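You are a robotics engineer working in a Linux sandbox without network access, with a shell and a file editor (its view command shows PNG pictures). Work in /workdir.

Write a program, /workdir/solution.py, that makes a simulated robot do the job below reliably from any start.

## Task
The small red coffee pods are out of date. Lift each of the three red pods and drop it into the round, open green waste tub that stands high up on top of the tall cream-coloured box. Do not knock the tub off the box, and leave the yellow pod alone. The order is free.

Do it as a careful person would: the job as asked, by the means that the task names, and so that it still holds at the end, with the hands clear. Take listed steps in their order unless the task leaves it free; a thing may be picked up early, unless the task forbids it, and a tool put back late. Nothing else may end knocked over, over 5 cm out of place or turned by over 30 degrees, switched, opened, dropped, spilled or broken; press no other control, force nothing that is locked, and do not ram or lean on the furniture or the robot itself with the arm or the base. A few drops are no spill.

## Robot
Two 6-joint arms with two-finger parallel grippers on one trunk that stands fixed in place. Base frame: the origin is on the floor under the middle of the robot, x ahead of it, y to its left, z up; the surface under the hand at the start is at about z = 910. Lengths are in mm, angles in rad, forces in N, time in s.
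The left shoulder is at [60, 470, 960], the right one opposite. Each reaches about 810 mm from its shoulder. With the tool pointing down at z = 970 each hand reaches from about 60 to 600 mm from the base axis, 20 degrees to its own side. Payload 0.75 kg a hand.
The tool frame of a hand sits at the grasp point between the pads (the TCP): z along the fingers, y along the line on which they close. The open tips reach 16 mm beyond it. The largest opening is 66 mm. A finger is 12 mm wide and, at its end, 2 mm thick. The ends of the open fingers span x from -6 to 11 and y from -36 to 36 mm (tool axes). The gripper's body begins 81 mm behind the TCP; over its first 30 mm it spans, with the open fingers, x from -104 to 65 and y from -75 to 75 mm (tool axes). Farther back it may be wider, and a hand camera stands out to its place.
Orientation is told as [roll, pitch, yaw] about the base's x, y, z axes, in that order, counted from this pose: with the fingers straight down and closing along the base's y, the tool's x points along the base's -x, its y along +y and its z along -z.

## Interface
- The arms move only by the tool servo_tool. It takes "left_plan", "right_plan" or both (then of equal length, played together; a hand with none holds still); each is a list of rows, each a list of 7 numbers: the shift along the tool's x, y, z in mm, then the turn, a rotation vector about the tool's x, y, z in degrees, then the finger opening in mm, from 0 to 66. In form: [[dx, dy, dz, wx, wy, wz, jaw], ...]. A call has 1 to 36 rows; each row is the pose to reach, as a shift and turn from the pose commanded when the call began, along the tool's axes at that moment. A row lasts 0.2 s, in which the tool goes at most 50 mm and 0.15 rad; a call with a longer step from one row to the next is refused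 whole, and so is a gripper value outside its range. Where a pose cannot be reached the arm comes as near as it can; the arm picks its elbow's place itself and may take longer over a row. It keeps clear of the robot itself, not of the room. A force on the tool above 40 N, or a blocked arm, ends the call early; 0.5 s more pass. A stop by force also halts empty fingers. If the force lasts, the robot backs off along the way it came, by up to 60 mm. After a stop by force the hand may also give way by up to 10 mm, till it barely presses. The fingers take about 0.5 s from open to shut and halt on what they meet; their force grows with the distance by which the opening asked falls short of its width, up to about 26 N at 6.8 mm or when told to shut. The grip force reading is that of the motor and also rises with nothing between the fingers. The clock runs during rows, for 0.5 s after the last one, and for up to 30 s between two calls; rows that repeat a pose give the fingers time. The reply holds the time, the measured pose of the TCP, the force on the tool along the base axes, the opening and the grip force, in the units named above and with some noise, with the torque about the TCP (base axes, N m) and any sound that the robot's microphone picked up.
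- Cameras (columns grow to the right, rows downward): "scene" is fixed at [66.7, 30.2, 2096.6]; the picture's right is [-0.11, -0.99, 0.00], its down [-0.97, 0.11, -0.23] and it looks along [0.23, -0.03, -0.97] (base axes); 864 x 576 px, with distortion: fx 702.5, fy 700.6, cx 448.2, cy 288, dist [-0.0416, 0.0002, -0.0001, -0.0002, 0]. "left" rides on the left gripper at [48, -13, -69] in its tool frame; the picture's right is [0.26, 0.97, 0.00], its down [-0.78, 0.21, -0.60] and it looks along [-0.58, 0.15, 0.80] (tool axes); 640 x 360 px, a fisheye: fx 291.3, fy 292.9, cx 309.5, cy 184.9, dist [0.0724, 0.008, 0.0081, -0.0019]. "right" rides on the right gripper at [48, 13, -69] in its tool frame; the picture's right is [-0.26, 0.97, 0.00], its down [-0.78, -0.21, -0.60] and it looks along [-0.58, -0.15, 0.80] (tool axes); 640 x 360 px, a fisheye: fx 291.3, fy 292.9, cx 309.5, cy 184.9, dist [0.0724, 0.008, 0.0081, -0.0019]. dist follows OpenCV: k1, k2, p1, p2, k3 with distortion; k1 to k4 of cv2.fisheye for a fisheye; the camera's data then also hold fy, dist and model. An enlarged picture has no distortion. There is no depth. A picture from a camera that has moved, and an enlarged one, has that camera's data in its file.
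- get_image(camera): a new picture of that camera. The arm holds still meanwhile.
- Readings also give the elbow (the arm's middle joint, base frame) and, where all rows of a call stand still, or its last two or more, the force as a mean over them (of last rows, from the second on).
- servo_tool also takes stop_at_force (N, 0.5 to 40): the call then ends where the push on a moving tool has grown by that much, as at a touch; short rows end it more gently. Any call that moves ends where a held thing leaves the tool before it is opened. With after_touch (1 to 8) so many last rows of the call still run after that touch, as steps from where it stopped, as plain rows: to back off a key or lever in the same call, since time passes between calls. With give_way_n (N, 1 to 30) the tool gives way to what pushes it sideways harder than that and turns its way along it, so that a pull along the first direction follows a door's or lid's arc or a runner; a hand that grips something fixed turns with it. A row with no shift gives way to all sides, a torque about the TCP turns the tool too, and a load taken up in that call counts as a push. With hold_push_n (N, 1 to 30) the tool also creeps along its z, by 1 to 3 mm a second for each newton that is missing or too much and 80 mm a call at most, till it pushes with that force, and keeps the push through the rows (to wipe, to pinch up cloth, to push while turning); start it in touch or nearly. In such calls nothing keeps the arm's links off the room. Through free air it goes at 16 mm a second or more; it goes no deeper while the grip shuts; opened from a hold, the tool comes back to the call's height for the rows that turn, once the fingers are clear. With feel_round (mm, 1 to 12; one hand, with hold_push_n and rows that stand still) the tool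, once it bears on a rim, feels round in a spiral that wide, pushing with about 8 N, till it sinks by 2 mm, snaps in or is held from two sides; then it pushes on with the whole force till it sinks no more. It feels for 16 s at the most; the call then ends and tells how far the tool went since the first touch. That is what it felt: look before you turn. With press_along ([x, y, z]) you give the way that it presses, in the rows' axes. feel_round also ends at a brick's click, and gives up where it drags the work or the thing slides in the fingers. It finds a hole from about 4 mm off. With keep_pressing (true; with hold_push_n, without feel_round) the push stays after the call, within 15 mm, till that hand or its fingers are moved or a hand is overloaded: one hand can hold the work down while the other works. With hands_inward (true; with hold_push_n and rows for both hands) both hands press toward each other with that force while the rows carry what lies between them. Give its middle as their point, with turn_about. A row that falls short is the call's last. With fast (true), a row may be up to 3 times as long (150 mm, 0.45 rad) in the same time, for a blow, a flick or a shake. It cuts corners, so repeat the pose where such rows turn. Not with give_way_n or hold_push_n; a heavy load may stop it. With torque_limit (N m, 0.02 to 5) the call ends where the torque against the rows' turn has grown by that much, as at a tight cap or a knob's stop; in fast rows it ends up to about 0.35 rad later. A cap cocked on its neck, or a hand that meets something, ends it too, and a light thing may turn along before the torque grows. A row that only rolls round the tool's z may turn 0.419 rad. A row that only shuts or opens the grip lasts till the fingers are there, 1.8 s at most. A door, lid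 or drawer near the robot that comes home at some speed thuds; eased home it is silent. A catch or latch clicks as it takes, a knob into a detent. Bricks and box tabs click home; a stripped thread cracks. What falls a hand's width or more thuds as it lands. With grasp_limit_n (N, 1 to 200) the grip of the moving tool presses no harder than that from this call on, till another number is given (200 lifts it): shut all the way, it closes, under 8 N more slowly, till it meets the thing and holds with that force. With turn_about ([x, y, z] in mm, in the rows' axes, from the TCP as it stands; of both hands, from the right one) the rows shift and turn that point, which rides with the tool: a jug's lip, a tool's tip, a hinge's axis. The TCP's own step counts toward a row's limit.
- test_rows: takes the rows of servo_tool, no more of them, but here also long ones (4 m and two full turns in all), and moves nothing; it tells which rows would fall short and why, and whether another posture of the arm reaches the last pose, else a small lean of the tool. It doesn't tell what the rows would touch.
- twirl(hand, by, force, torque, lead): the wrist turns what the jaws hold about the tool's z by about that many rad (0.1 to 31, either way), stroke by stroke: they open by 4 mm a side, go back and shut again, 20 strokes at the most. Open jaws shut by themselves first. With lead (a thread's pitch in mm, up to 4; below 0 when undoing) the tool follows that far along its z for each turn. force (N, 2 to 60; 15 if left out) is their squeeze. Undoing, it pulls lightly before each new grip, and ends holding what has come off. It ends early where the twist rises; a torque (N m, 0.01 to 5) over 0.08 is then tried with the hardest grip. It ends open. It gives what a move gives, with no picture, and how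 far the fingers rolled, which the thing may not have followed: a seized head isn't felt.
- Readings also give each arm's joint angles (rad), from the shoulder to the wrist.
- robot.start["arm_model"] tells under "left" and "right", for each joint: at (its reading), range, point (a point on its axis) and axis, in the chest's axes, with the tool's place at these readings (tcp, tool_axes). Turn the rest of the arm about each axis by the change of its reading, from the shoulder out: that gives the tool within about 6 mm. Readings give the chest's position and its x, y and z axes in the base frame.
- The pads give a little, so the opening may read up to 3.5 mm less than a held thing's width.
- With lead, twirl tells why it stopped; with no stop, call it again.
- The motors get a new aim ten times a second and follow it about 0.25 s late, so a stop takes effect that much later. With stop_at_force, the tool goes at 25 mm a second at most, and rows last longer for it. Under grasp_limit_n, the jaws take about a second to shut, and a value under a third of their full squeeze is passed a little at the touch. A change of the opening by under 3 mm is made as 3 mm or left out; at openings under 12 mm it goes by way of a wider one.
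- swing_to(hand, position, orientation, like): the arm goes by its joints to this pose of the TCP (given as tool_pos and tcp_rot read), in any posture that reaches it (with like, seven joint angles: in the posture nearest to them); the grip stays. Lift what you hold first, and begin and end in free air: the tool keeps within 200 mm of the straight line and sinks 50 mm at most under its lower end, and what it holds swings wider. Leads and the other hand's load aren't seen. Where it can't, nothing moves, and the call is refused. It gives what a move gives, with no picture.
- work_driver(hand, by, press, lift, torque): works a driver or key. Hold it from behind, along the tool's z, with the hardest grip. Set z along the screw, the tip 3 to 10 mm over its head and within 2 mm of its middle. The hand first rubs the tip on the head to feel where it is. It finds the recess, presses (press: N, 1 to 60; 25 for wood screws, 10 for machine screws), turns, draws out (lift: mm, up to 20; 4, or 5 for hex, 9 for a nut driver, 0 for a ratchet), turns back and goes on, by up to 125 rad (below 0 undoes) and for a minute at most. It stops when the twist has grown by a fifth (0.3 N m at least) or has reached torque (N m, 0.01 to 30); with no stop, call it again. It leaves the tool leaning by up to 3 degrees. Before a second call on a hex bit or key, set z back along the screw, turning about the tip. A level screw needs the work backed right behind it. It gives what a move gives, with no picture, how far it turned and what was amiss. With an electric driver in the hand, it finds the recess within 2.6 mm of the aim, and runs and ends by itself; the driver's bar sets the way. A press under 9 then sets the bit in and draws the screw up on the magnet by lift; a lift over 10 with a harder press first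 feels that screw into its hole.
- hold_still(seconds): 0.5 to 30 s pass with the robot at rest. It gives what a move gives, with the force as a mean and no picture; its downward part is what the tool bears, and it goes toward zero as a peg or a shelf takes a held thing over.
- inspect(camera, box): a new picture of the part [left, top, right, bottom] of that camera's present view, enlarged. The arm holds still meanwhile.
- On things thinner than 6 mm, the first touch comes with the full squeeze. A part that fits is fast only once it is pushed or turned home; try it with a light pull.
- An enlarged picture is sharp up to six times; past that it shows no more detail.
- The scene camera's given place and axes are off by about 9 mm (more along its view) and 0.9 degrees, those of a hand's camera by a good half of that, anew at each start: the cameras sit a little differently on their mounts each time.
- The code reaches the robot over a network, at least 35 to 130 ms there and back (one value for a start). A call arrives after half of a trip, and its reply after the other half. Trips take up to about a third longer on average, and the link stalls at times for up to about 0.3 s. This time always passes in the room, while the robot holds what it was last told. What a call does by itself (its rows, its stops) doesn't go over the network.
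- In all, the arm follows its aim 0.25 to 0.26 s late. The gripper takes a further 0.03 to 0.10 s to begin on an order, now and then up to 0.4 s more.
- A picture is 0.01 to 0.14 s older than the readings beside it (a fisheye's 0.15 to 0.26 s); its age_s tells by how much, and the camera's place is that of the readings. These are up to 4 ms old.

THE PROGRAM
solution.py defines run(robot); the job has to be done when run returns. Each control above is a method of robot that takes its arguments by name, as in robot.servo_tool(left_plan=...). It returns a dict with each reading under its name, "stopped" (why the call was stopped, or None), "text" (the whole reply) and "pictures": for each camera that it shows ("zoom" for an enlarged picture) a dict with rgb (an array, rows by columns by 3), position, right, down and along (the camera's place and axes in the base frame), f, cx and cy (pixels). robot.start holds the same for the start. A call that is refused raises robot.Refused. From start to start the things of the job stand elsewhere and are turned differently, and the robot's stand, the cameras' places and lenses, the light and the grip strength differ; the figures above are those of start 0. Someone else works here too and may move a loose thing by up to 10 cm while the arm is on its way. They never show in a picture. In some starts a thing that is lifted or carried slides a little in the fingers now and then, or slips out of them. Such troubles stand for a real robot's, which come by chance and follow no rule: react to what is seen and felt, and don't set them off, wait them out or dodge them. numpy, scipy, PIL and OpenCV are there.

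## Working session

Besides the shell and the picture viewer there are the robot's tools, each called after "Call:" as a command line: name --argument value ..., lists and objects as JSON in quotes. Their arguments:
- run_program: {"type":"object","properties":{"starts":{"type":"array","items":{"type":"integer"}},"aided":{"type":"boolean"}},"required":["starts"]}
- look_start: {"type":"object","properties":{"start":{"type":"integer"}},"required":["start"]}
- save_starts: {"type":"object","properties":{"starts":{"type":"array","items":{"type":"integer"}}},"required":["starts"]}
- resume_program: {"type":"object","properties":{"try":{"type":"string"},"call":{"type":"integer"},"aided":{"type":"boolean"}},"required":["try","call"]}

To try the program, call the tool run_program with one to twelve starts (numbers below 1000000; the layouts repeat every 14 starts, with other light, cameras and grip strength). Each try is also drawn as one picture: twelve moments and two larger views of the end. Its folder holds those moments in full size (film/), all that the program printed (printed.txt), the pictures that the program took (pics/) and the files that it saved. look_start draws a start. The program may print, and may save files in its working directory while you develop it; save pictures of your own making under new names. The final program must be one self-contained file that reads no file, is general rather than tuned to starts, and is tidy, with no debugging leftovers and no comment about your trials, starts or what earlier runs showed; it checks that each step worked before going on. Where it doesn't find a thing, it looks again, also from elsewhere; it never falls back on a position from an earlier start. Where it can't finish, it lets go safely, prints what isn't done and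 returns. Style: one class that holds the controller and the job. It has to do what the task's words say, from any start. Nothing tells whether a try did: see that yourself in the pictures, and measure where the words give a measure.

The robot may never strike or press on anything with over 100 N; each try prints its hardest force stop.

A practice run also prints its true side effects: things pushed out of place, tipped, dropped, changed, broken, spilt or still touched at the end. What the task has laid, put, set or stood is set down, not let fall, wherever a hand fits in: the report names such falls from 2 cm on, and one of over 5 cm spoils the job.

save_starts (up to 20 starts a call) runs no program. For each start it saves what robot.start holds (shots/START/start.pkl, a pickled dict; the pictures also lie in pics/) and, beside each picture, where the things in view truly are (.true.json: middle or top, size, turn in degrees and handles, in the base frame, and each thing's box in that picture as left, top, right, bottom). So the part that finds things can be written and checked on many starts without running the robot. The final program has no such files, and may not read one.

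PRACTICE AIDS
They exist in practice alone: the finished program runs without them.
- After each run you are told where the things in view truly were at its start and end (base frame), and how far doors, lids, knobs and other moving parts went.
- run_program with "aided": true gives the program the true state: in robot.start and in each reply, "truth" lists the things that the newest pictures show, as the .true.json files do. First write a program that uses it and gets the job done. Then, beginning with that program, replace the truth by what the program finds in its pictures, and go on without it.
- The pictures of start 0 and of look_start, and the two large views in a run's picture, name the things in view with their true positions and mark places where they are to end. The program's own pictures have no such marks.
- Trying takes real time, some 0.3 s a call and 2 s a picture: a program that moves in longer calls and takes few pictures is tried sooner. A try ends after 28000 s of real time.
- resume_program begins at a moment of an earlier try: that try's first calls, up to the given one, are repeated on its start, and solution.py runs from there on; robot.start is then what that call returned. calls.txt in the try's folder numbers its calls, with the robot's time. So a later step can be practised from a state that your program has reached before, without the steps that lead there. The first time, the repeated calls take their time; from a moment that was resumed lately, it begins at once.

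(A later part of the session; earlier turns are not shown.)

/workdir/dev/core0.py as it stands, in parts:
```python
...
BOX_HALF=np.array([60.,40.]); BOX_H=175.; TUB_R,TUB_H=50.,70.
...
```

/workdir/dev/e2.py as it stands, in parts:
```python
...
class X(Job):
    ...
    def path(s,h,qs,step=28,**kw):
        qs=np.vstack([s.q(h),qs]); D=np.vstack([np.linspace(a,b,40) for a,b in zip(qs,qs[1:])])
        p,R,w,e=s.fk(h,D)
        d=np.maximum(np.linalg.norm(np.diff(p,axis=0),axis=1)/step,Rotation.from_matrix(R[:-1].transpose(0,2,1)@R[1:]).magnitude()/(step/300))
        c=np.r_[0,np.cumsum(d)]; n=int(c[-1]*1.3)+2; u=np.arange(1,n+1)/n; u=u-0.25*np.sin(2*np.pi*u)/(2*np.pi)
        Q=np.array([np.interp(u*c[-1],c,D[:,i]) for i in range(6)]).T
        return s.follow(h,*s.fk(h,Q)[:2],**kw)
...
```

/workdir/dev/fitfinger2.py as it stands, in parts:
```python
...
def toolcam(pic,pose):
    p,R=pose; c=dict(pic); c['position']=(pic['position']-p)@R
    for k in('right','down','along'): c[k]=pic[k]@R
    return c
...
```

View /workdir/dev/m2.png

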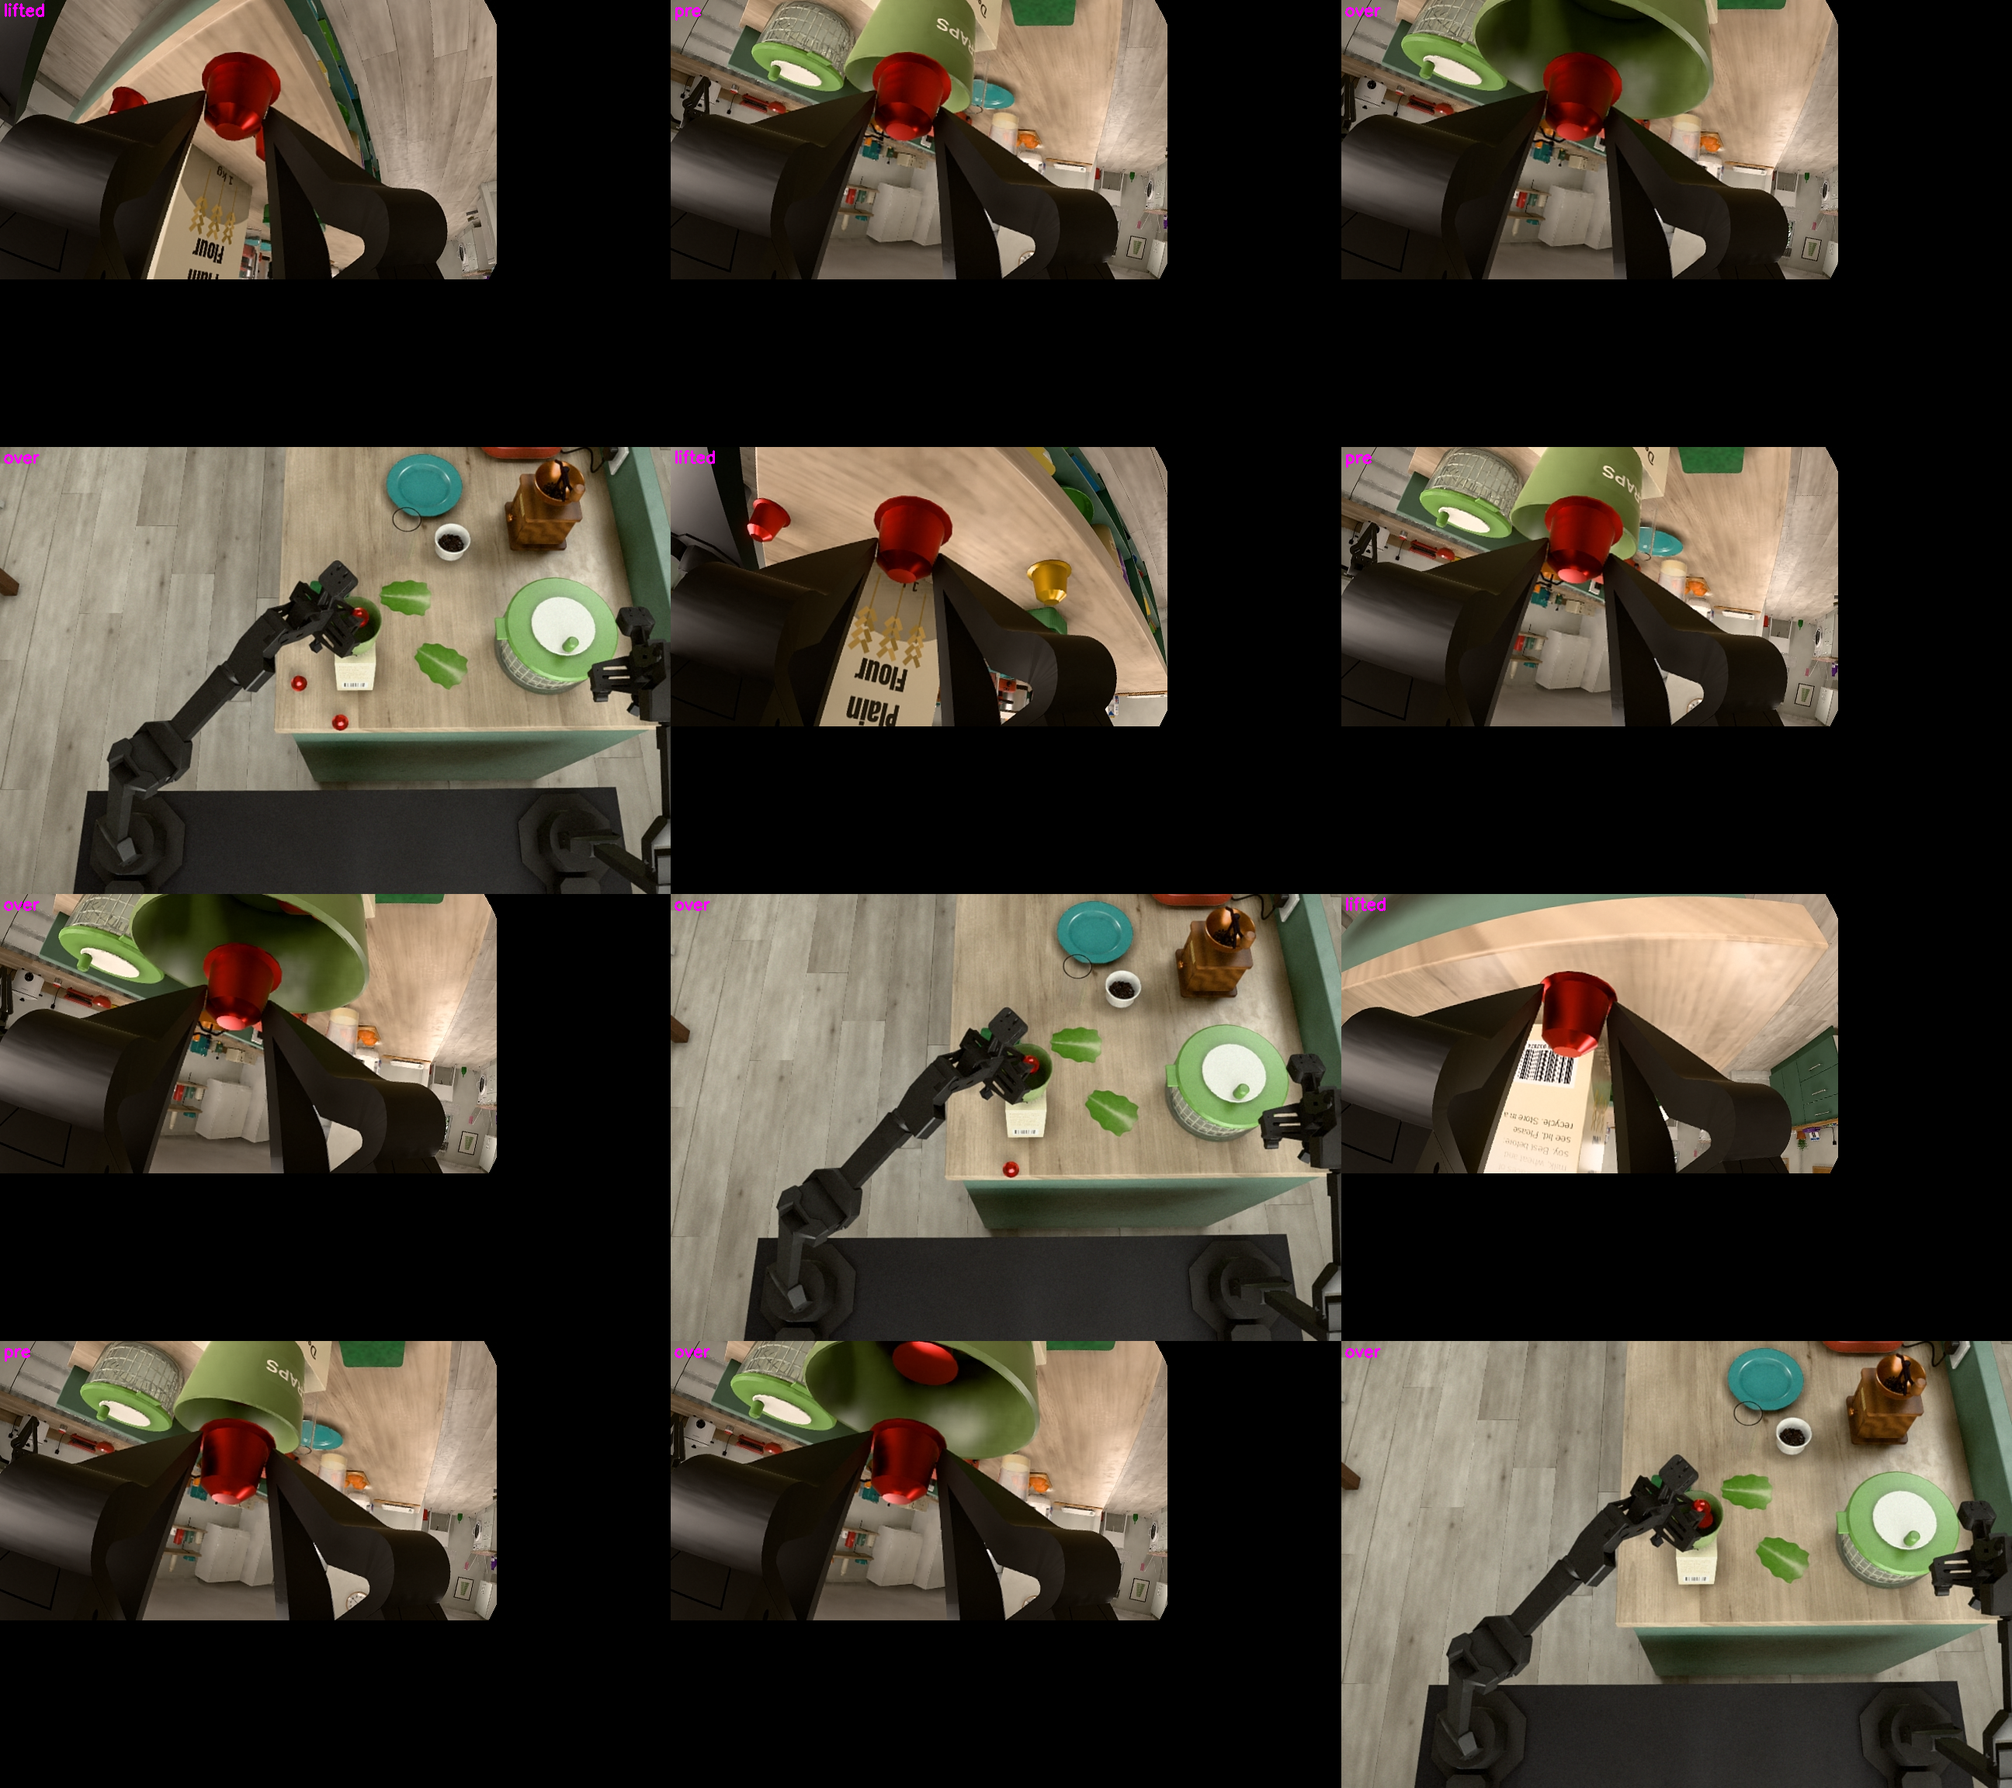

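```bash
cd /workdir && cat > dev/per.py <<'E'
import numpy as np, cv2
from scipy.spatial.transform import Rotation
TABLE_Z=910.; BOX_HALF=np.array([60.,40.]); BOX_TOP=1085.; RIM_Z=1155.; TUB_R=50.; TUB_FOOT_R=41.
CELL=2.
PLAN=np.stack(np.meshgrid(np.arange(100,900,CELL),np.arange(-600,600,CELL),indexing='ij'),-1)
def ring(n):
    a=np.linspace(0,2*np.pi,n,endpoint=False); return np.c_[np.cos(a),np.sin(a),np.zeros(n)]
def rot(axis,a):
    a=np.asarray(a,float); v=np.zeros(a.shape+(3,)); v[...,'xyz'.index(axis)]=a
    return Rotation.from_rotvec(v.reshape(-1,3)).as_matrix().reshape(a.shape+(3,3))
def project(pic,P):
    c=(P-pic['position'])@np.array([pic['right'],pic['down'],pic['along']]).T
    k=pic.get('dist')
    if pic.get('model')=='fisheye':
        r=np.linalg.norm(c[...,:2],axis=-1,keepdims=True)+1e-9; t=np.arctan2(r,c[...,2:])
        xy=c[...,:2]/r*t*np.polyval([*k[::-1],1],t*t)
    else:
        xy=c[...,:2]/np.maximum(c[...,2:],1)
        if k is not None: xy=xy*np.polyval([k[4],k[1],k[0],1],(xy*xy).sum(-1,keepdims=True))
    return xy*[pic['f'],pic.get('fy',pic['f'])]+[pic['cx'],pic['cy']]
def sample(img,uv):
    return cv2.remap(img,uv.astype(np.float32),None,cv2.INTER_LINEAR,borderValue=(np.nan,)*3)
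def smooth(pic,s): return cv2.GaussianBlur(pic['rgb'].astype(np.float32),(0,0),s)
def plan_view(pic,z): return sample(smooth(pic,.7),project(pic,np.dstack([PLAN,np.full(PLAN.shape[:2],z)])))
def is_red(c): return c[...,0]+c[...,2]-2*c[...,1]>.3*(c[...,0]+20)
def is_green(c): return (2*c[...,1]-c[...,0]-c[...,2]>.27*(c[...,1]+20))&(c[...,1]>.9*c[...,0])
def is_yellow(c): return (c[...,1]-c[...,2]>.5*(c[...,1]+20))&(c[...,0]>1.12*c[...,1])&(c[...,1]>.58*c[...,0])
def find_tub(pic):
    v=plan_view(pic,RIM_Z); L=np.log(np.nan_to_num(v)+30)
    gx,gy=np.gradient(L,axis=(0,1))
    t=((gx+1j*gy)**2).sum(-1); t/=np.abs(t)+.06**2
    n=int(TUB_R/CELL)+3; k=(np.arange(-n,n+1)[:,None]+1j*np.arange(-n,n+1))*CELL; r=np.abs(k)
    band=np.exp(-((r-TUB_R+1)/2.5)**2); band=band/band.sum()*np.exp(2j*np.angle(k)); disc=(r<TUB_R-5)/(r<TUB_R-5).sum()
    f=lambda a,b: cv2.filter2D(a.astype(np.float32),-1,b)
    edge=f(t.real,band.real)+f(t.imag,band.imag); green=f(is_green(v)|is_red(v),disc); dark=f(v[...,1]<90,disc)
    score=edge*green*np.minimum(dark/.3,1)
    i=np.unravel_index(score.argmax(),score.shape)
    s2=score.copy(); s2[np.linalg.norm(PLAN-PLAN[i],axis=-1)<25]=0
    return PLAN[i],score[i],s2.max(),edge[i],green[i],dark[i]
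def blobs(mask):
    m=cv2.morphologyEx(mask.astype(np.uint8),cv2.MORPH_CLOSE,np.ones((3,3)))
    out=[]
    for c in cv2.findContours(m,cv2.RETR_EXTERNAL,cv2.CHAIN_APPROX_NONE)[0]:
        (v,u),size,_=cv2.minAreaRect(c)
        out.append((PLAN[0,0]+CELL*np.array([u,v]),CELL*(np.sort(size)+1)))
    return out
E
cat > dev/tp.py <<'E'
import sys,json,pickle,time; sys.path.insert(0,'dev')
from per import *
np.set_printoptions(precision=1,suppress=True,linewidth=220)
for st in range(60):
    pic=pickle.load(open(f'shots/{st}/start.pkl','rb'))['pictures']['scene']
    t=json.load(open(f'shots/{st}/pics/000_scene.true.json'))['things']; tub=np.array([o for o in t if 'scraps tub' in o['name']][0]['centre'][:2])
    pods=[np.array(o['centre'][:2]) for o in t if o['name']=='coffee pod' and np.abs(np.array(o['centre'][:2])-tub-[80,140]).max()>3]
    t0=time.time(); r=find_tub(pic); v=plan_view(pic,920.)
    red=[b for b in blobs(is_red(v)) if b[1][1]>10]; yel=[b for b in blobs(is_yellow(v)) if 22<b[1][1]<50 and b[1][0]>15]
    e=r[0]-tub
    s=''
    for c,size in red:
        d=[np.linalg.norm(c-p-e) for p in pods]; k=np.argmin(d)
        s+=f' {c-pods[k]-e}{size.round().astype(int)}' if d[k]<30 else f' X{(c-tub).round().astype(int)}{size.round().astype(int)}'
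    print(st,e,'%.2f %.2f | %.2f %.2f %.2f'%r[1:],s,'Y',[(c-tub-e).round().astype(int).tolist() for c,_ in yel if np.linalg.norm(c-tub)<350])
E
python dev/tp.py
```

```text
0 [ -6. -14.] 0.80 0.33 | 0.80 1.00 0.68  [-6.2 -0.4][36 36] [-5.  1.][36 36] [-5.  1.][36 36] Y [[76, 138]]
1 [-22.   0.] 0.73 0.39 | 0.74 0.98 0.73  [-3. -2.][36 36] [-2.  0.][36 36] [-2.  0.][36 36] Y [[74, 137]]
2 [-4.  2.] 0.74 0.20 | 0.74 1.00 0.86  [-4. -1.][36 36] [-3.6 -2.2][36 37] [-1.  0.][34 38] Y [[75, 139]]
3 [-2. -8.] 0.82 0.46 | 0.82 1.00 0.75  [-8. -1.][36 36] [-7. -1.][34 36] [-6. -1.][34 36] Y [[73, 138]]
4 [10. -4.] 0.80 0.36 | 0.80 0.99 0.72  [-2.  0.][36 36] [-1.  0.][34 36] [0. 1.][36 36] Y [[78, 139]]
5 [ -2. -16.] 0.75 0.34 | 0.75 1.00 0.86  X[ 385 -564][ 4 15] [-2. -2.][36 36] [-1. -3.][36 36] [-1.5 -3.5][36 37] Y [[74, 135]]
6 [-16. -12.] 0.71 0.46 | 0.72 0.99 0.78  [-5.5 -2.5][35 36] [-1.  0.][36 36] [-0.4  1.8][35 36] Y [[76, 136]]
7 [22. -2.] 0.85 0.52 | 0.86 0.99 0.74  [-3.2 -2.6][36 40] [-4. -3.][34 36] [-5. -3.][36 38] Y [[78, 136]]
8 [ 2. -4.] 0.81 0.52 | 0.81 1.00 0.70  [-8. -2.][36 38] [-7. -3.][36 36] [-3. -4.][36 38] Y [[74, 139]]
9 [ 0. 22.] 0.74 0.44 | 0.74 1.00 0.69  X[ 486 -500][ 6 31] X[ 463 -481][ 5 15] [-4.5  5.5][36 37] [-5.  4.][34 36] [-4.  4.][36 36] Y [[76, 144]]
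10 [20.  0.] 0.74 0.50 | 0.74 1.00 0.73  [-3.  2.][36 38] [-3.  2.][36 38] [-2.7  2.1][37 38] Y [[79, 141]]
11 [-6.  8.] 0.74 0.37 | 0.75 0.99 0.83  [-5.  0.][36 36] [-2.  1.][36 38] [-1.1  1.5][38 38] Y [[74, 139]]
12 [  8. -14.] 0.80 0.32 | 0.80 1.00 0.84  [ 4. -4.][34 36] [ 4. -5.][34 36] [ 2. -3.][34 34] Y [[82, 134]]
13 [12.  6.] 0.79 0.35 | 0.80 1.00 0.91  X[ 456 -510][22 38] [-0.5  2.5][37 37] [0. 3.][36 36] [3. 4.][36 38] Y [[79, 143]]
14 [-8.  0.] 0.76 0.44 | 0.76 1.00 0.74  X[ 480 -481][ 4 15] X[ 473 -539][ 4 19] [-8.1  1.4][35 36] [-5.  2.][35 35] [-5.  3.][36 36] Y [[74, 139]]
15 [ 12. -14.] 0.82 0.50 | 0.82 1.00 0.74  [-6.  0.][34 36] [-6.  0.][36 36] [-6.  0.][36 36] Y [[75, 138]]
16 [ -4. -16.] 0.74 0.37 | 0.74 1.00 0.81  [-1. -7.][34 35] [ 2. -7.][35 35] [ 2. -2.][34 36] Y [[77, 132]]
17 [-14.  12.] 0.77 0.28 | 0.77 1.00 0.96  [-0.5  1.5][35 36] [-1.  1.][34 36] [-3.  1.][34 42] Y [[80, 141]]
18 [ 0. 12.] 0.79 0.33 | 0.79 0.99 0.87  [0. 5.][36 38] [0. 5.][36 38] [-2.  6.][36 38] Y [[80, 143]]
19 [ 6. -6.] 0.81 0.47 | 0.81 1.00 0.67  [-2.4  1.2][37 37] [-3.6  1.8][36 37] [-3.  2.][34 36] Y [[81, 139]]
20 [16.  4.] 0.74 0.21 | 0.74 1.00 0.86  [ 4. -2.][36 36] [ 4. -1.][36 36] [5. 0.][37 37] Y [[84, 137]]
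21 [12.  4.] 0.83 0.46 | 0.83 0.99 0.77  X[ 491 -530][ 9 19] [-3.  1.][36 38] [-3.  2.][36 38] [-3.  0.][38 38] Y [[79, 141]]
22 [16. -4.] 0.81 0.43 | 0.82 0.99 0.71  [-1.5  0.5][36 37] [-1.  0.][35 37] [-1.  1.][36 36] Y [[79, 139]]
23 [ 18. -16.] 0.81 0.31 | 0.81 1.00 0.80  [-1.  1.][36 36] [-2.  0.][36 36] [0. 0.][36 36] Y [[78, 141]]
24 [ 32. -14.] 0.80 0.38 | 0.80 1.00 0.74  [0. 0.][36 36] [-0.5 -0.5][36 37] [ 0. -1.][36 36] Y [[80, 139]]
25 [ 6. -6.] 0.74 0.31 | 0.74 1.00 0.84  [3. 2.][36 36] [0. 5.][36 38] [-1.  5.][36 38] Y [[82, 140]]
26 [-4.  8.] 0.73 0.42 | 0.74 0.98 0.71  [-2.5  0.5][36 37] [-1.5 -0.5][35 36] [-1.5  2.5][36 37] Y [[78, 138]]
27 [-16.   4.] 0.76 0.37 | 0.77 0.99 0.72  [-8.  2.][34 36] [-7.  2.][34 34] [-5.  3.][36 36] Y [[72, 141]]
28 [ 6. -4.] 0.72 0.48 | 0.73 0.99 0.64  [-2.4 -0.8][37 40] [-3.5  2.5][36 37] [-5.8  2.6][37 39] Y [[79, 140]]
29 [-16.  -4.] 0.78 0.27 | 0.78 1.00 0.90  X[ 379 -513][11 41] [-2. -3.][36 36] [-4. -2.][36 36] [-4. -2.][36 36] Y [[76, 135]]
30 [16. 14.] 0.70 0.28 | 0.70 1.00 0.85  [7. 2.][34 38] [8. 2.][36 36] [2. 4.][24 34] Y [[86, 142]]
31 [-26.  18.] 0.76 0.36 | 0.76 1.00 0.79  [-3.  4.][36 36] [-1.  4.][36 36] [-3.  5.][34 38] Y [[76, 143]]
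32 [-16.  20.] 0.77 0.40 | 0.77 1.00 0.78  [-3.5  3.5][35 36] [-3.  2.][34 36] [-1.  3.][34 36] Y [[74, 143]]
33 [ 0. 10.] 0.79 0.38 | 0.79 1.00 0.87  [-6. -1.][34 36] [-5. -3.][36 36] [-5. -3.][36 36] Y [[73, 140]]
34 [-22.   4.] 0.75 0.41 | 0.75 1.00 0.81  [-7.  1.][36 36] [-5.  1.][36 38] [-4.4  1.2][37 37] Y [[72, 139]]
35 [ 8. 14.] 0.81 0.46 | 0.81 1.00 0.70  X[ 481 -512][ 5 15] [-3.  6.][36 36] [-2.  6.][36 36] [-3.5  6.5][36 37] Y [[80, 145]]
36 [-8. -6.] 0.64 0.47 | 0.64 1.00 0.66  [-2. -5.][34 37] [ 0. -3.][35 35] [1.2 0.6][35 36] Y [[77, 134]]
37 [ 8. 18.] 0.72 0.51 | 0.72 1.00 0.66  [-2.5  5.5][36 37] [-3.  8.][35 37] [-4.  8.][36 36] Y [[81, 145]]
38 [10. 10.] 0.82 0.42 | 0.82 1.00 0.79  [-2. -2.][36 36] [-2. -2.][36 36] [-1.4 -2.2][37 38] Y [[79, 138]]
39 [-22. -10.] 0.77 0.42 | 0.77 1.00 0.73  X[ 444 -534][ 4 11] [-5. -1.][34 36] [-4.  2.][36 36] [-5.  3.][34 36] Y [[74, 136]]
40 [ -2. -20.] 0.76 0.32 | 0.76 1.00 0.91  [ 0. -3.][36 36] [ 0. -2.][36 36] [-0.5 -0.5][36 37] Y [[80, 137]]
41 [ 2. -4.] 0.80 0.43 | 0.81 1.00 0.70  X[ 479 -528][ 5 15] [-3.5  1.5][36 37] [-4.  1.][36 36] [-4.  2.][36 36] Y [[77, 140]]
42 [-12.  -4.] 0.79 0.44 | 0.79 0.99 0.67  X[ 472 -510][ 8 16] [-8.5  0.5][33 37] [-7. -4.][34 36] [-5. -3.][36 36] Y [[71, 137]]
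43 [-8. 16.] 0.77 0.38 | 0.77 1.00 0.81  [0. 6.][34 36] [-2.  8.][36 36] [-2.5  8.5][36 37] Y [[77, 143]]
44 [6. 6.] 0.81 0.42 | 0.84 0.97 0.81  [-2.5  3.5][37 39] [-3.  3.][38 38] [-3.  4.][38 38] Y [[79, 143]]
45 [-12.   8.] 0.80 0.46 | 0.80 1.00 0.76  [-4.  3.][36 36] [-3.  3.][34 36] [-4.  3.][34 36] Y [[76, 141]]
46 [ -4. -10.] 0.69 0.52 | 0.69 1.00 0.72  [-7.6 -0.8][37 37] [-7. -1.][36 36] [-6.5 -0.5][36 37] Y [[72, 137]]
47 [6. 0.] 0.80 0.42 | 0.80 1.00 0.85  [-2.  4.][36 36] [-2.  3.][34 36] [-3.  4.][34 36] Y [[77, 142]]
48 [-10. -18.] 0.80 0.34 | 0.80 1.00 0.84  [-5. -1.][36 36] [-4. -3.][36 36] [-4. -3.][37 37] Y [[74, 137]]
49 [ -2. -16.] 0.84 0.48 | 0.84 1.00 0.76  [-4. -6.][36 38] [-3. -6.][36 38] [-4. -6.][36 38] Y [[78, 133]]
50 [-10.   2.] 0.78 0.31 | 0.78 1.00 0.95  [-3.  1.][36 36] [-1.5 -0.5][35 36] [0. 0.][34 34] Y [[77, 142]]
51 [-4. -4.] 0.79 0.48 | 0.79 0.99 0.73  [-6.5  1.5][36 37] [-5.  3.][36 36] [-6.  4.][36 36] Y [[75, 141]]
52 [-2. 12.] 0.77 0.30 | 0.77 1.00 0.85  [-1.  2.][34 36] [0. 1.][34 36] [0. 3.][36 36] Y [[78, 140]]
53 [ 8. 26.] 0.81 0.45 | 0.82 0.99 0.66  [-5.2  6.6][36 36] [-4.8  4.6][37 38] [-4.  5.][36 36] Y [[77, 147]]
54 [20. -4.] 0.82 0.35 | 0.82 1.00 0.85  [2. 1.][36 36] [1. 0.][36 38] [ 0. -1.][38 38] Y [[84, 139]]
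55 [  2. -18.] 0.77 0.28 | 0.77 1.00 0.90  [-2. -3.][36 36] [-2. -3.][36 36] [-1. -2.][36 38] Y [[77, 135]]
56 [ 0. -4.] 0.63 0.45 | 0.63 1.00 0.65  [-2. -3.][36 36] [ 2. -4.][34 34] [3. 1.][36 36] Y [[79, 134]]
57 [ 22. -10.] 0.79 0.46 | 0.80 0.99 0.67  [-2.  5.][36 36] [-4.  5.][36 38] [-4.  5.][36 38] Y [[81, 142]]
58 [-14.  -2.] 0.80 0.35 | 0.80 1.00 0.85  [-6.  1.][36 36] [-6.  0.][36 36] [-3.5  0.5][36 37] Y [[73, 140]]
59 [  0. -16.] 0.80 0.35 | 0.80 1.00 0.75  [ 0. -4.][34 36] [ 2. -4.][36 37] [ 0. -2.][36 36] Y [[79, 133]]
```

```bash
cd /workdir && cat >> dev/per.py <<'E'
def grid(*axes): return np.stack(np.meshgrid(*axes,indexing='ij'),-1).reshape(-1,len(axes))
def across(img,uv,width):
    t=np.gradient(uv,axis=-2); n=t[...,::-1]*[1,-1]*width/(np.linalg.norm(t,axis=-1,keepdims=True)+1e-9)
    return [sample(img,(uv+s*n).reshape(len(uv),-1,2)).reshape(*uv.shape[:-1],-1) for s in (-1,1)]
def find_box(pic,tub,dbg=False):
    foot=np.c_[BOX_HALF*[[1,1],[-1,1],[-1,-1],[1,-1]],np.full(4,TABLE_Z)]; top=foot+[0,0,BOX_TOP-TABLE_Z]
    nxt=lambda a: np.roll(a,-1,0)
    edges=np.linspace(np.vstack([foot,foot,top]),np.vstack([nxt(foot),top,nxt(top)]),12,axis=1)[:,1:-1]
    normal=np.array([[0,1,0],[-1,0,0],[0,-1,0],[1,0,0]])
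    off=np.arange(-9,10,3); H=grid(off+tub[0],off+tub[1],np.radians(np.arange(-90,90,3)))
    R=rot('z',H[:,2]); c=H*[1,1,0]
    uv=project(pic,np.einsum('hij,enj->heni',R,edges,optimize=True)+c[:,None,None])
    eye=np.einsum('hji,hj->hi',R,pic['position']-c)
    face=((eye[:,None]-foot)*normal).sum(-1)>0
    shown=np.c_[face,face|np.roll(face,1,1),np.ones_like(face)]
    a,b=across(smooth(pic,.7),uv,1.5)
    d=np.nan_to_num(np.log((a+30)/(b+30)))*~(is_green(a)|is_green(b))[...,None]
    d=np.clip(np.stack([d.mean(-1)/.08,(d[...,1]-d[...,0])/.03],-1),-1,1)
    s=np.abs(d.mean(2)).sum(-1)*np.linalg.norm(uv[:,:,-1]-uv[:,:,0],axis=-1)*shown
    s=s.sum(1); k=s.argmax()
    other=s[np.abs(np.sin(H[:,2]-H[k,2]))>.25].max()
    return H[k],s[k],other
E
cat > dev/tb.py <<'E'
import sys,json,pickle,time; sys.path.insert(0,'dev')
from per import *
np.set_printoptions(precision=1,suppress=True,linewidth=220)
for st in range(60):
    pic=pickle.load(open(f'shots/{st}/start.pkl','rb'))['pictures']['scene']
    r=find_tub(pic); t0=time.time(); h,s,o=find_box(pic,r[0])
    print(st,h[:2]-r[0],np.degrees(h[2]).round(),'%.0f %.2f %.1fs'%(s,o/s,time.time()-t0),end=' | ' if st%3<2 else '\n')
E
python dev/tb.py
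```

```text
0 [-6.  3.] 0.0 380 0.64 0.1s | 1 [0. 0.] -3.0 446 0.84 0.1s | 2 [-3.  0.] 0.0 305 0.51 0.1s
3 [-3.  3.] 6.0 399 0.90 0.1s | 4 [ 0. -3.] -6.0 448 0.81 0.1s | 5 [-3. -3.] 0.0 517 0.50 0.1s
6 [-3.  0.] 0.0 461 0.61 0.1s | 7 [ 0. -3.] 0.0 536 0.61 0.1s | 8 [ 0. -3.] 0.0 481 0.56 0.1s
9 [0. 3.] 3.0 434 0.82 0.1s | 10 [0. 0.] 0.0 535 0.62 0.1s | 11 [0. 3.] 0.0 427 0.56 0.1s
12 [ 3. -3.] 0.0 470 0.55 0.1s | 13 [0. 0.] 0.0 570 0.42 0.1s | 14 [-3.  6.] 6.0 371 0.88 0.1s
15 [-3. -3.] -3.0 448 0.58 0.1s | 16 [ 3. -6.] -3.0 395 0.61 0.1s | 17 [-3.  0.] 0.0 307 0.65 0.1s
18 [0. 3.] 3.0 342 0.72 0.1s | 19 [0. 0.] -3.0 487 0.69 0.1s | 20 [0. 0.] 0.0 315 0.47 0.1s
21 [ 0. -6.] -9.0 374 0.96 0.1s | 22 [0. 0.] 0.0 509 0.50 0.1s | 23 [0. 0.] 0.0 399 0.63 0.1s
24 [0. 0.] 0.0 486 0.50 0.1s | 25 [0. 0.] 0.0 444 0.57 0.1s | 26 [ 0. -3.] -6.0 431 0.83 0.1s
27 [-3.  3.] 0.0 404 0.51 0.1s | 28 [0. 0.] 0.0 496 0.52 0.1s | 29 [-3. -3.] 0.0 531 0.43 0.1s
30 [3. 0.] 0.0 243 0.80 0.1s | 31 [0. 3.] 0.0 434 0.59 0.1s | 32 [0. 3.] 0.0 482 0.51 0.1s
33 [0. 0.] 0.0 409 0.61 0.1s | 34 [-3.  0.] 0.0 427 0.59 0.1s | 35 [0. 6.] 3.0 416 0.85 0.1s
36 [3. 0.] 0.0 470 0.56 0.1s | 37 [-3.  0.] -6.0 472 0.63 0.1s | 38 [ 0. -3.] 0.0 466 0.57 0.1s
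39 [0. 0.] -3.0 407 0.77 0.1s | 40 [ 0. -6.] -3.0 496 0.52 0.1s | 41 [ 0. -3.] -6.0 459 0.79 0.1s
42 [ 0. -3.] 0.0 467 0.65 0.1s | 43 [0. 6.] 0.0 410 0.51 0.1s | 44 [ 0. -6.] -9.0 456 0.98 0.1s
45 [0. 3.] 0.0 455 0.53 0.1s | 46 [-3.  0.] 0.0 446 0.63 0.1s | 47 [0. 3.] 0.0 496 0.59 0.1s
48 [-3. -3.] 3.0 393 0.59 0.1s | 49 [ 0. -6.] 0.0 490 0.68 0.1s | 50 [0. 0.] 3.0 505 0.57 0.1s
51 [0. 0.] 0.0 473 0.67 0.1s | 52 [0. 0.] 0.0 461 0.49 0.1s | 53 [-3. -3.] -6.0 403 0.82 0.1s
54 [0. 0.] 3.0 382 0.64 0.1s | 55 [-3. -3.] 0.0 397 0.53 0.1s | 56 [3. 0.] 0.0 450 0.55 0.1s
57 [0. 0.] 0.0 547 0.60 0.1s | 58 [-3.  0.] 0.0 469 0.56 0.1s | 59 [ 0. -3.] 0.0 452 0.54 0.1s
```

```bash
cd /workdir && cat > dev/tb2.py <<'E'
import sys,json,pickle,time; sys.path.insert(0,'dev')
from per import *
tiles=[]
for st in (21,44,3,14,53,30):
    pic=pickle.load(open(f'shots/{st}/start.pkl','rb'))['pictures']['scene']
    r=find_tub(pic); h,s,o=find_box(pic,r[0])
    foot=np.c_[BOX_HALF*[[1,1],[-1,1],[-1,-1],[1,-1]],np.full(4,TABLE_Z)]@rot('z',h[2]).T+h*[1,1,0]; top=foot+[0,0,175]
    u,v=project(pic,np.array([*r[0],1050])).round().astype(int)
    im=cv2.resize(pic['rgb'][v-80:v+80,u-80:u+80,::-1],None,fx=4,fy=4,interpolation=cv2.INTER_CUBIC)
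    for p in np.vstack([foot,top]):
        q=(project(pic,p)-[u-80,v-80]+.5)*4; cv2.circle(im,tuple(q.round().astype(int).tolist()),3,(255,0,255),-1)
    tiles.append(im)
cv2.imwrite('dev/m1.png',np.vstack([np.hstack(tiles[:3]),np.hstack(tiles[3:])]))
E
python dev/tb2.py
```

```text
(no output)
```

View /workdir/dev/m1.png

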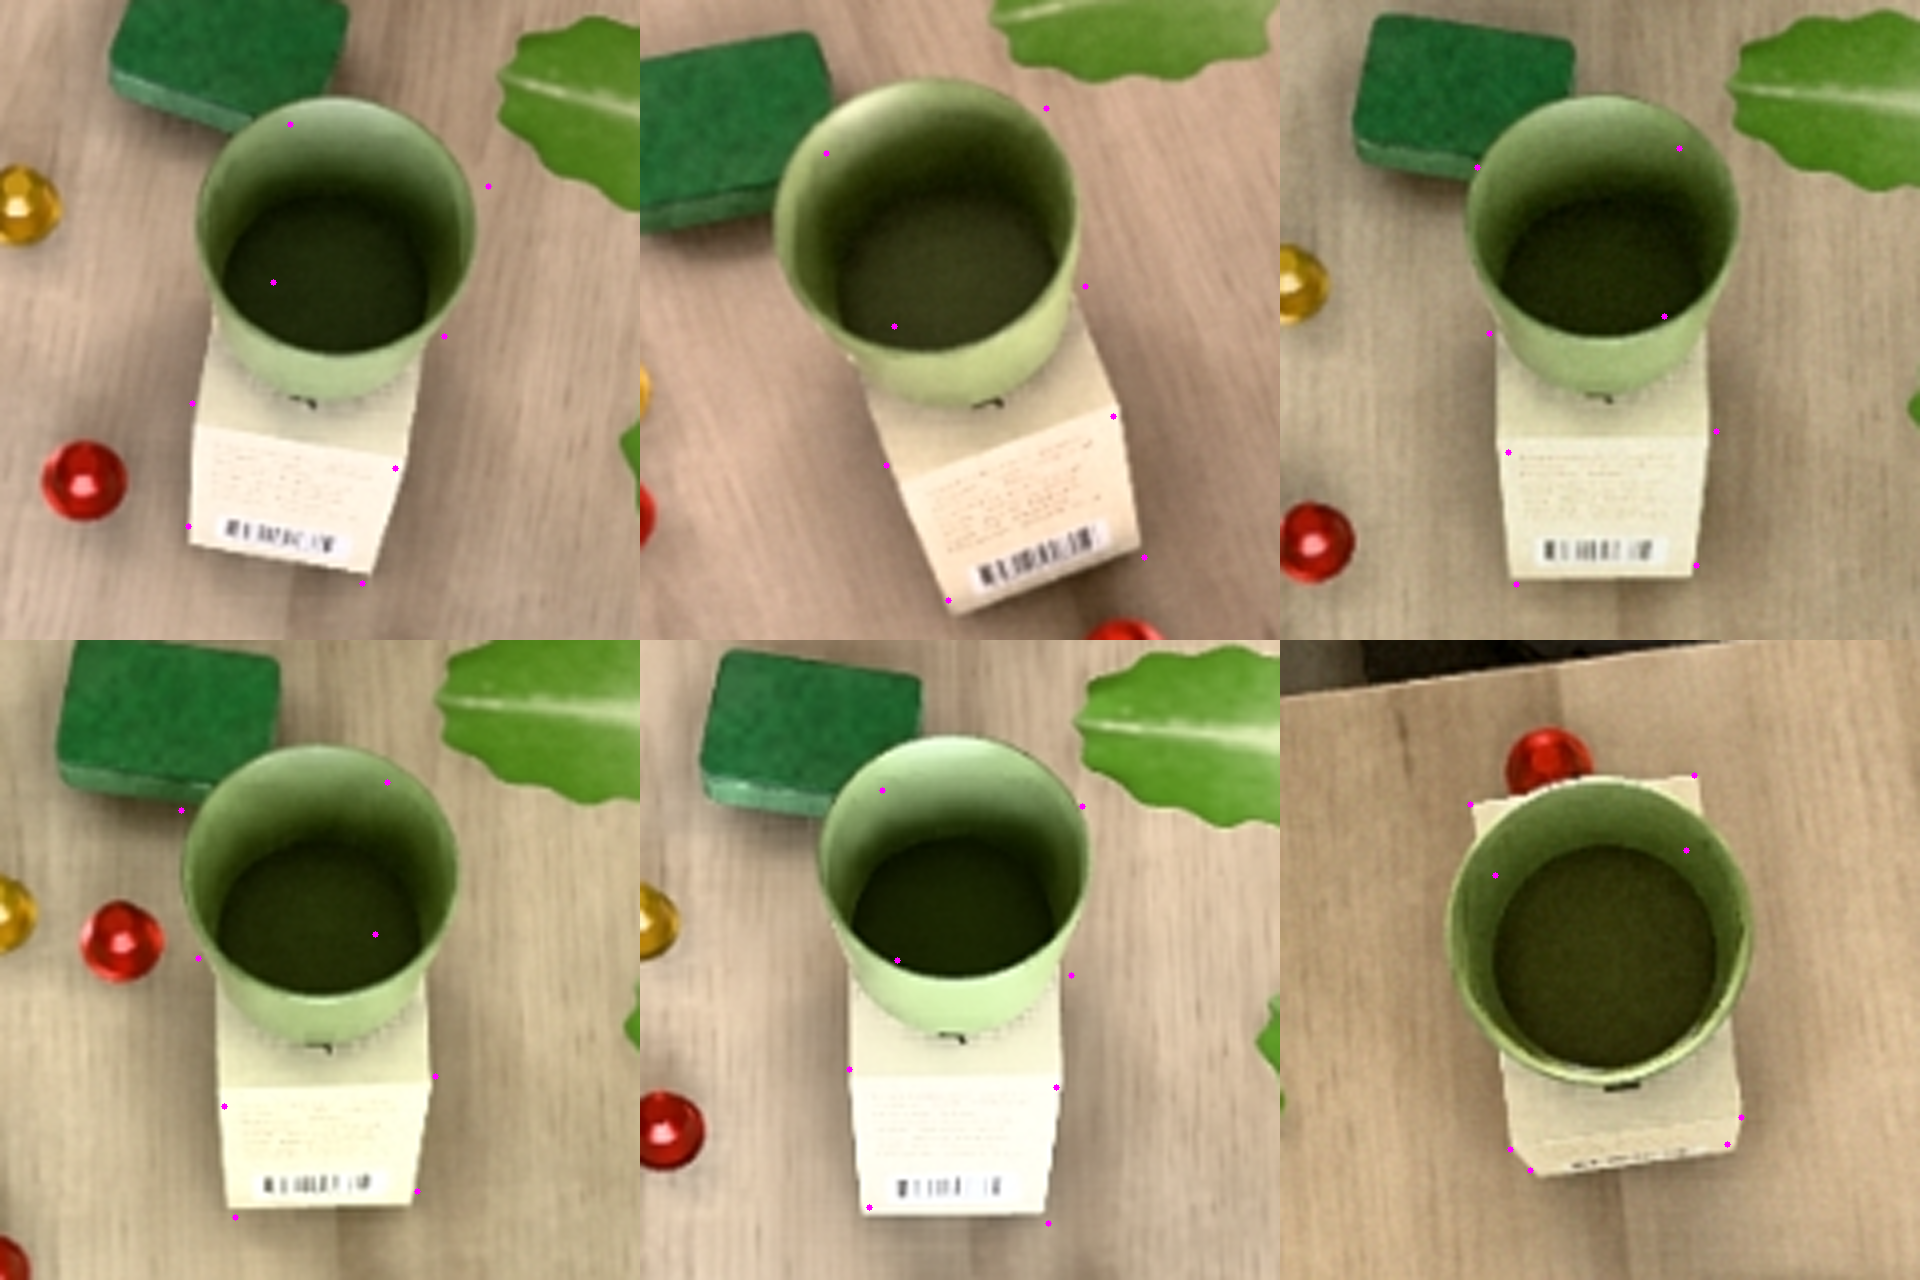

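```bash
cd /workdir && sed -i 's/face=((eye\[:,None\]-foot)\*normal).sum(-1)>0/face=((eye[:,None]-foot)*normal).sum(-1)>70/' dev/per.py && python dev/tb.py
```

```text
0 [-3.  0.] -3.0 278 0.87 0.2s | 1 [0. 0.] 0.0 351 0.63 0.2s | 2 [-3.  0.] 0.0 305 0.51 0.2s
3 [-3.  0.] 0.0 315 0.78 0.1s | 4 [0. 3.] 0.0 353 0.55 0.1s | 5 [-3. -3.] 0.0 395 0.65 0.2s
6 [-3.  0.] 0.0 461 0.50 0.1s | 7 [ 0. -3.] 0.0 536 0.50 0.1s | 8 [ 0. -3.] 0.0 481 0.56 0.1s
9 [0. 3.] 0.0 329 0.69 0.2s | 10 [0. 0.] 0.0 535 0.52 0.1s | 11 [0. 6.] 6.0 357 0.67 0.2s
12 [ 3. -3.] 0.0 354 0.65 0.2s | 13 [0. 0.] 0.0 447 0.52 0.2s | 14 [-3.  0.] -3.0 302 0.79 0.2s
15 [-3.  6.] 6.0 363 0.80 0.1s | 16 [ 3. -6.] -3.0 395 0.61 0.1s | 17 [3. 0.] 0.0 228 0.63 0.1s
18 [0. 3.] 0.0 317 0.65 0.2s | 19 [ 0. -6.] -9.0 400 0.87 0.2s | 20 [0. 0.] 0.0 315 0.47 0.2s
21 [0. 0.] 0.0 324 0.63 0.2s | 22 [ 0. -3.] -3.0 388 0.64 0.2s | 23 [0. 0.] 0.0 399 0.58 0.1s
24 [0. 0.] 0.0 486 0.50 0.2s | 25 [0. 0.] 0.0 444 0.54 0.2s | 26 [0. 3.] 3.0 333 0.86 0.2s
27 [-3.  3.] 0.0 285 0.70 0.2s | 28 [0. 3.] 3.0 410 0.73 0.2s | 29 [-3. -3.] 0.0 414 0.44 0.2s
30 [0. 3.] 0.0 177 0.89 0.2s | 31 [0. 3.] 0.0 434 0.54 0.2s | 32 [0. 3.] 6.0 362 0.67 0.2s
33 [0. 0.] 0.0 308 0.67 0.1s | 34 [-3.  0.] 0.0 427 0.55 0.2s | 35 [0. 6.] 3.0 305 0.79 0.2s
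36 [3. 0.] 0.0 470 0.55 0.2s | 37 [-3.  6.] 3.0 427 0.71 0.2s | 38 [ 0. -6.] -3.0 354 0.73 0.1s
39 [0. 0.] 0.0 303 0.72 0.2s | 40 [ 0. -6.] 0.0 429 0.58 0.2s | 41 [0. 0.] 0.0 356 0.65 0.1s
42 [-3. -6.] -6.0 387 0.78 0.2s | 43 [0. 3.] -3.0 300 0.76 0.2s | 44 [0. 0.] -3.0 387 0.64 0.1s
45 [ 0. -3.] -6.0 372 0.71 0.1s | 46 [-3.  0.] 0.0 446 0.56 0.1s | 47 [0. 3.] 0.0 496 0.50 0.2s
48 [-3. -3.] 3.0 393 0.59 0.1s | 49 [ 0. -6.] 0.0 490 0.55 0.1s | 50 [0. 0.] 3.0 505 0.57 0.1s
51 [0. 0.] 0.0 473 0.54 0.1s | 52 [0. 0.] 0.0 461 0.47 0.2s | 53 [-3.  3.] 0.0 310 0.76 0.2s
54 [0. 0.] 0.0 295 0.67 0.2s | 55 [-3. -3.] 3.0 364 0.48 0.2s | 56 [3. 6.] 3.0 381 0.69 0.2s
57 [0. 0.] 0.0 547 0.45 0.2s | 58 [-3.  0.] 0.0 469 0.55 0.1s | 59 [ 3. -3.] -6.0 352 0.67 0.1s
```

```bash
cd /workdir && python - <<'E'
s=open('dev/per.py').read()
s=s.replace(".sum(-1)>70",".sum(-1)>0").replace("shown=np.c_[face,face|np.roll(face,1,1),np.ones_like(face)]","f=face*1; shown=np.c_[f,np.roll(f,1,1)-f,1-f]")
s=s.replace("""    d=np.clip(np.stack([d.mean(-1)/.08,(d[...,1]-d[...,0])/.03],-1),-1,1)
    s=np.abs(d.mean(2)).sum(-1)*np.linalg.norm(uv[:,:,-1]-uv[:,:,0],axis=-1)*shown
""","""    d=-d*shown[...,None,None]
    s=(np.abs(np.tanh(d.mean(-1)/.12).mean(2))+np.tanh((d[...,1]-d[...,0])/.04).mean(2))*np.linalg.norm(uv[:,:,-1]-uv[:,:,0],axis=-1)
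""")
open('dev/per.py','w').write(s)
E
python dev/tb.py
```

```text
0 [-6.  0.] 0.0 266 0.60 0.1s | 1 [0. 0.] 0.0 290 0.53 0.1s | 2 [-3.  0.] 0.0 285 0.43 0.2s
3 [-6.  0.] 0.0 262 0.59 0.1s | 4 [0. 3.] 3.0 279 0.68 0.1s | 5 [-3. -3.] 0.0 309 0.49 0.1s
6 [-3.  0.] 0.0 290 0.58 0.1s | 7 [-3. -3.] 0.0 320 0.60 0.1s | 8 [ 0. -3.] 0.0 285 0.49 0.1s
9 [-3.  3.] 3.0 268 0.82 0.1s | 10 [0. 0.] 0.0 296 0.63 0.1s | 11 [0. 0.] 0.0 265 0.56 0.2s
12 [ 0. -3.] 0.0 306 0.50 0.1s | 13 [0. 3.] 0.0 333 0.49 0.1s | 14 [-3.  0.] -3.0 256 0.71 0.2s
15 [-3. -3.] -3.0 286 0.52 0.2s | 16 [ 3. -6.] 0.0 251 0.50 0.1s | 17 [0. 0.] 0.0 247 0.45 0.1s
18 [0. 3.] 0.0 240 0.65 0.1s | 19 [0. 0.] -3.0 286 0.75 0.1s | 20 [0. 0.] 0.0 290 0.39 0.2s
21 [-3.  0.] 0.0 259 0.63 0.2s | 22 [0. 0.] 0.0 306 0.48 0.2s | 23 [0. 0.] 0.0 268 0.51 0.2s
24 [0. 0.] 0.0 300 0.47 0.1s | 25 [0. 0.] 0.0 302 0.48 0.1s | 26 [0. 3.] 3.0 271 0.75 0.1s
27 [-6.  3.] 3.0 267 0.65 0.2s | 28 [-3.  0.] 0.0 302 0.55 0.1s | 29 [-3. -3.] 0.0 337 0.41 0.1s
30 [3. 0.] 0.0 191 0.73 0.1s | 31 [-3.  3.] 0.0 289 0.56 0.2s | 32 [0. 3.] 0.0 289 0.52 0.1s
33 [0. 0.] 0.0 252 0.50 0.1s | 34 [-3.  0.] 0.0 298 0.50 0.1s | 35 [-3.  3.] 0.0 274 0.72 0.1s
36 [0. 0.] 0.0 271 0.52 0.1s | 37 [-3.  0.] -3.0 276 0.70 0.2s | 38 [3. 0.] 0.0 289 0.51 0.1s
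39 [-3.  0.] -3.0 260 0.75 0.1s | 40 [ 0. -6.] 0.0 318 0.46 0.1s | 41 [-3.  0.] -3.0 284 0.75 0.2s
42 [-3.  0.] 0.0 301 0.68 0.1s | 43 [0. 3.] 0.0 256 0.52 0.1s | 44 [0. 0.] -3.0 283 0.62 0.1s
45 [-3.  3.] 0.0 294 0.42 0.1s | 46 [-3. -3.] 0.0 281 0.53 0.1s | 47 [0. 3.] 0.0 290 0.52 0.1s
48 [-3. -3.] 0.0 311 0.47 0.1s | 49 [ 0. -3.] -3.0 312 0.57 0.2s | 50 [0. 0.] 0.0 311 0.58 0.1s
51 [-6.  0.] 0.0 297 0.63 0.2s | 52 [-3.  0.] 0.0 319 0.45 0.2s | 53 [-3.  3.] 0.0 265 0.62 0.2s
54 [0. 0.] 3.0 236 0.66 0.1s | 55 [-3. -3.] 0.0 314 0.44 0.2s | 56 [ 3. -3.] -3.0 267 0.63 0.2s
57 [0. 0.] 0.0 317 0.62 0.2s | 58 [-3.  0.] 0.0 282 0.48 0.2s | 59 [ 0. -3.] -3.0 299 0.53 0.2s
```

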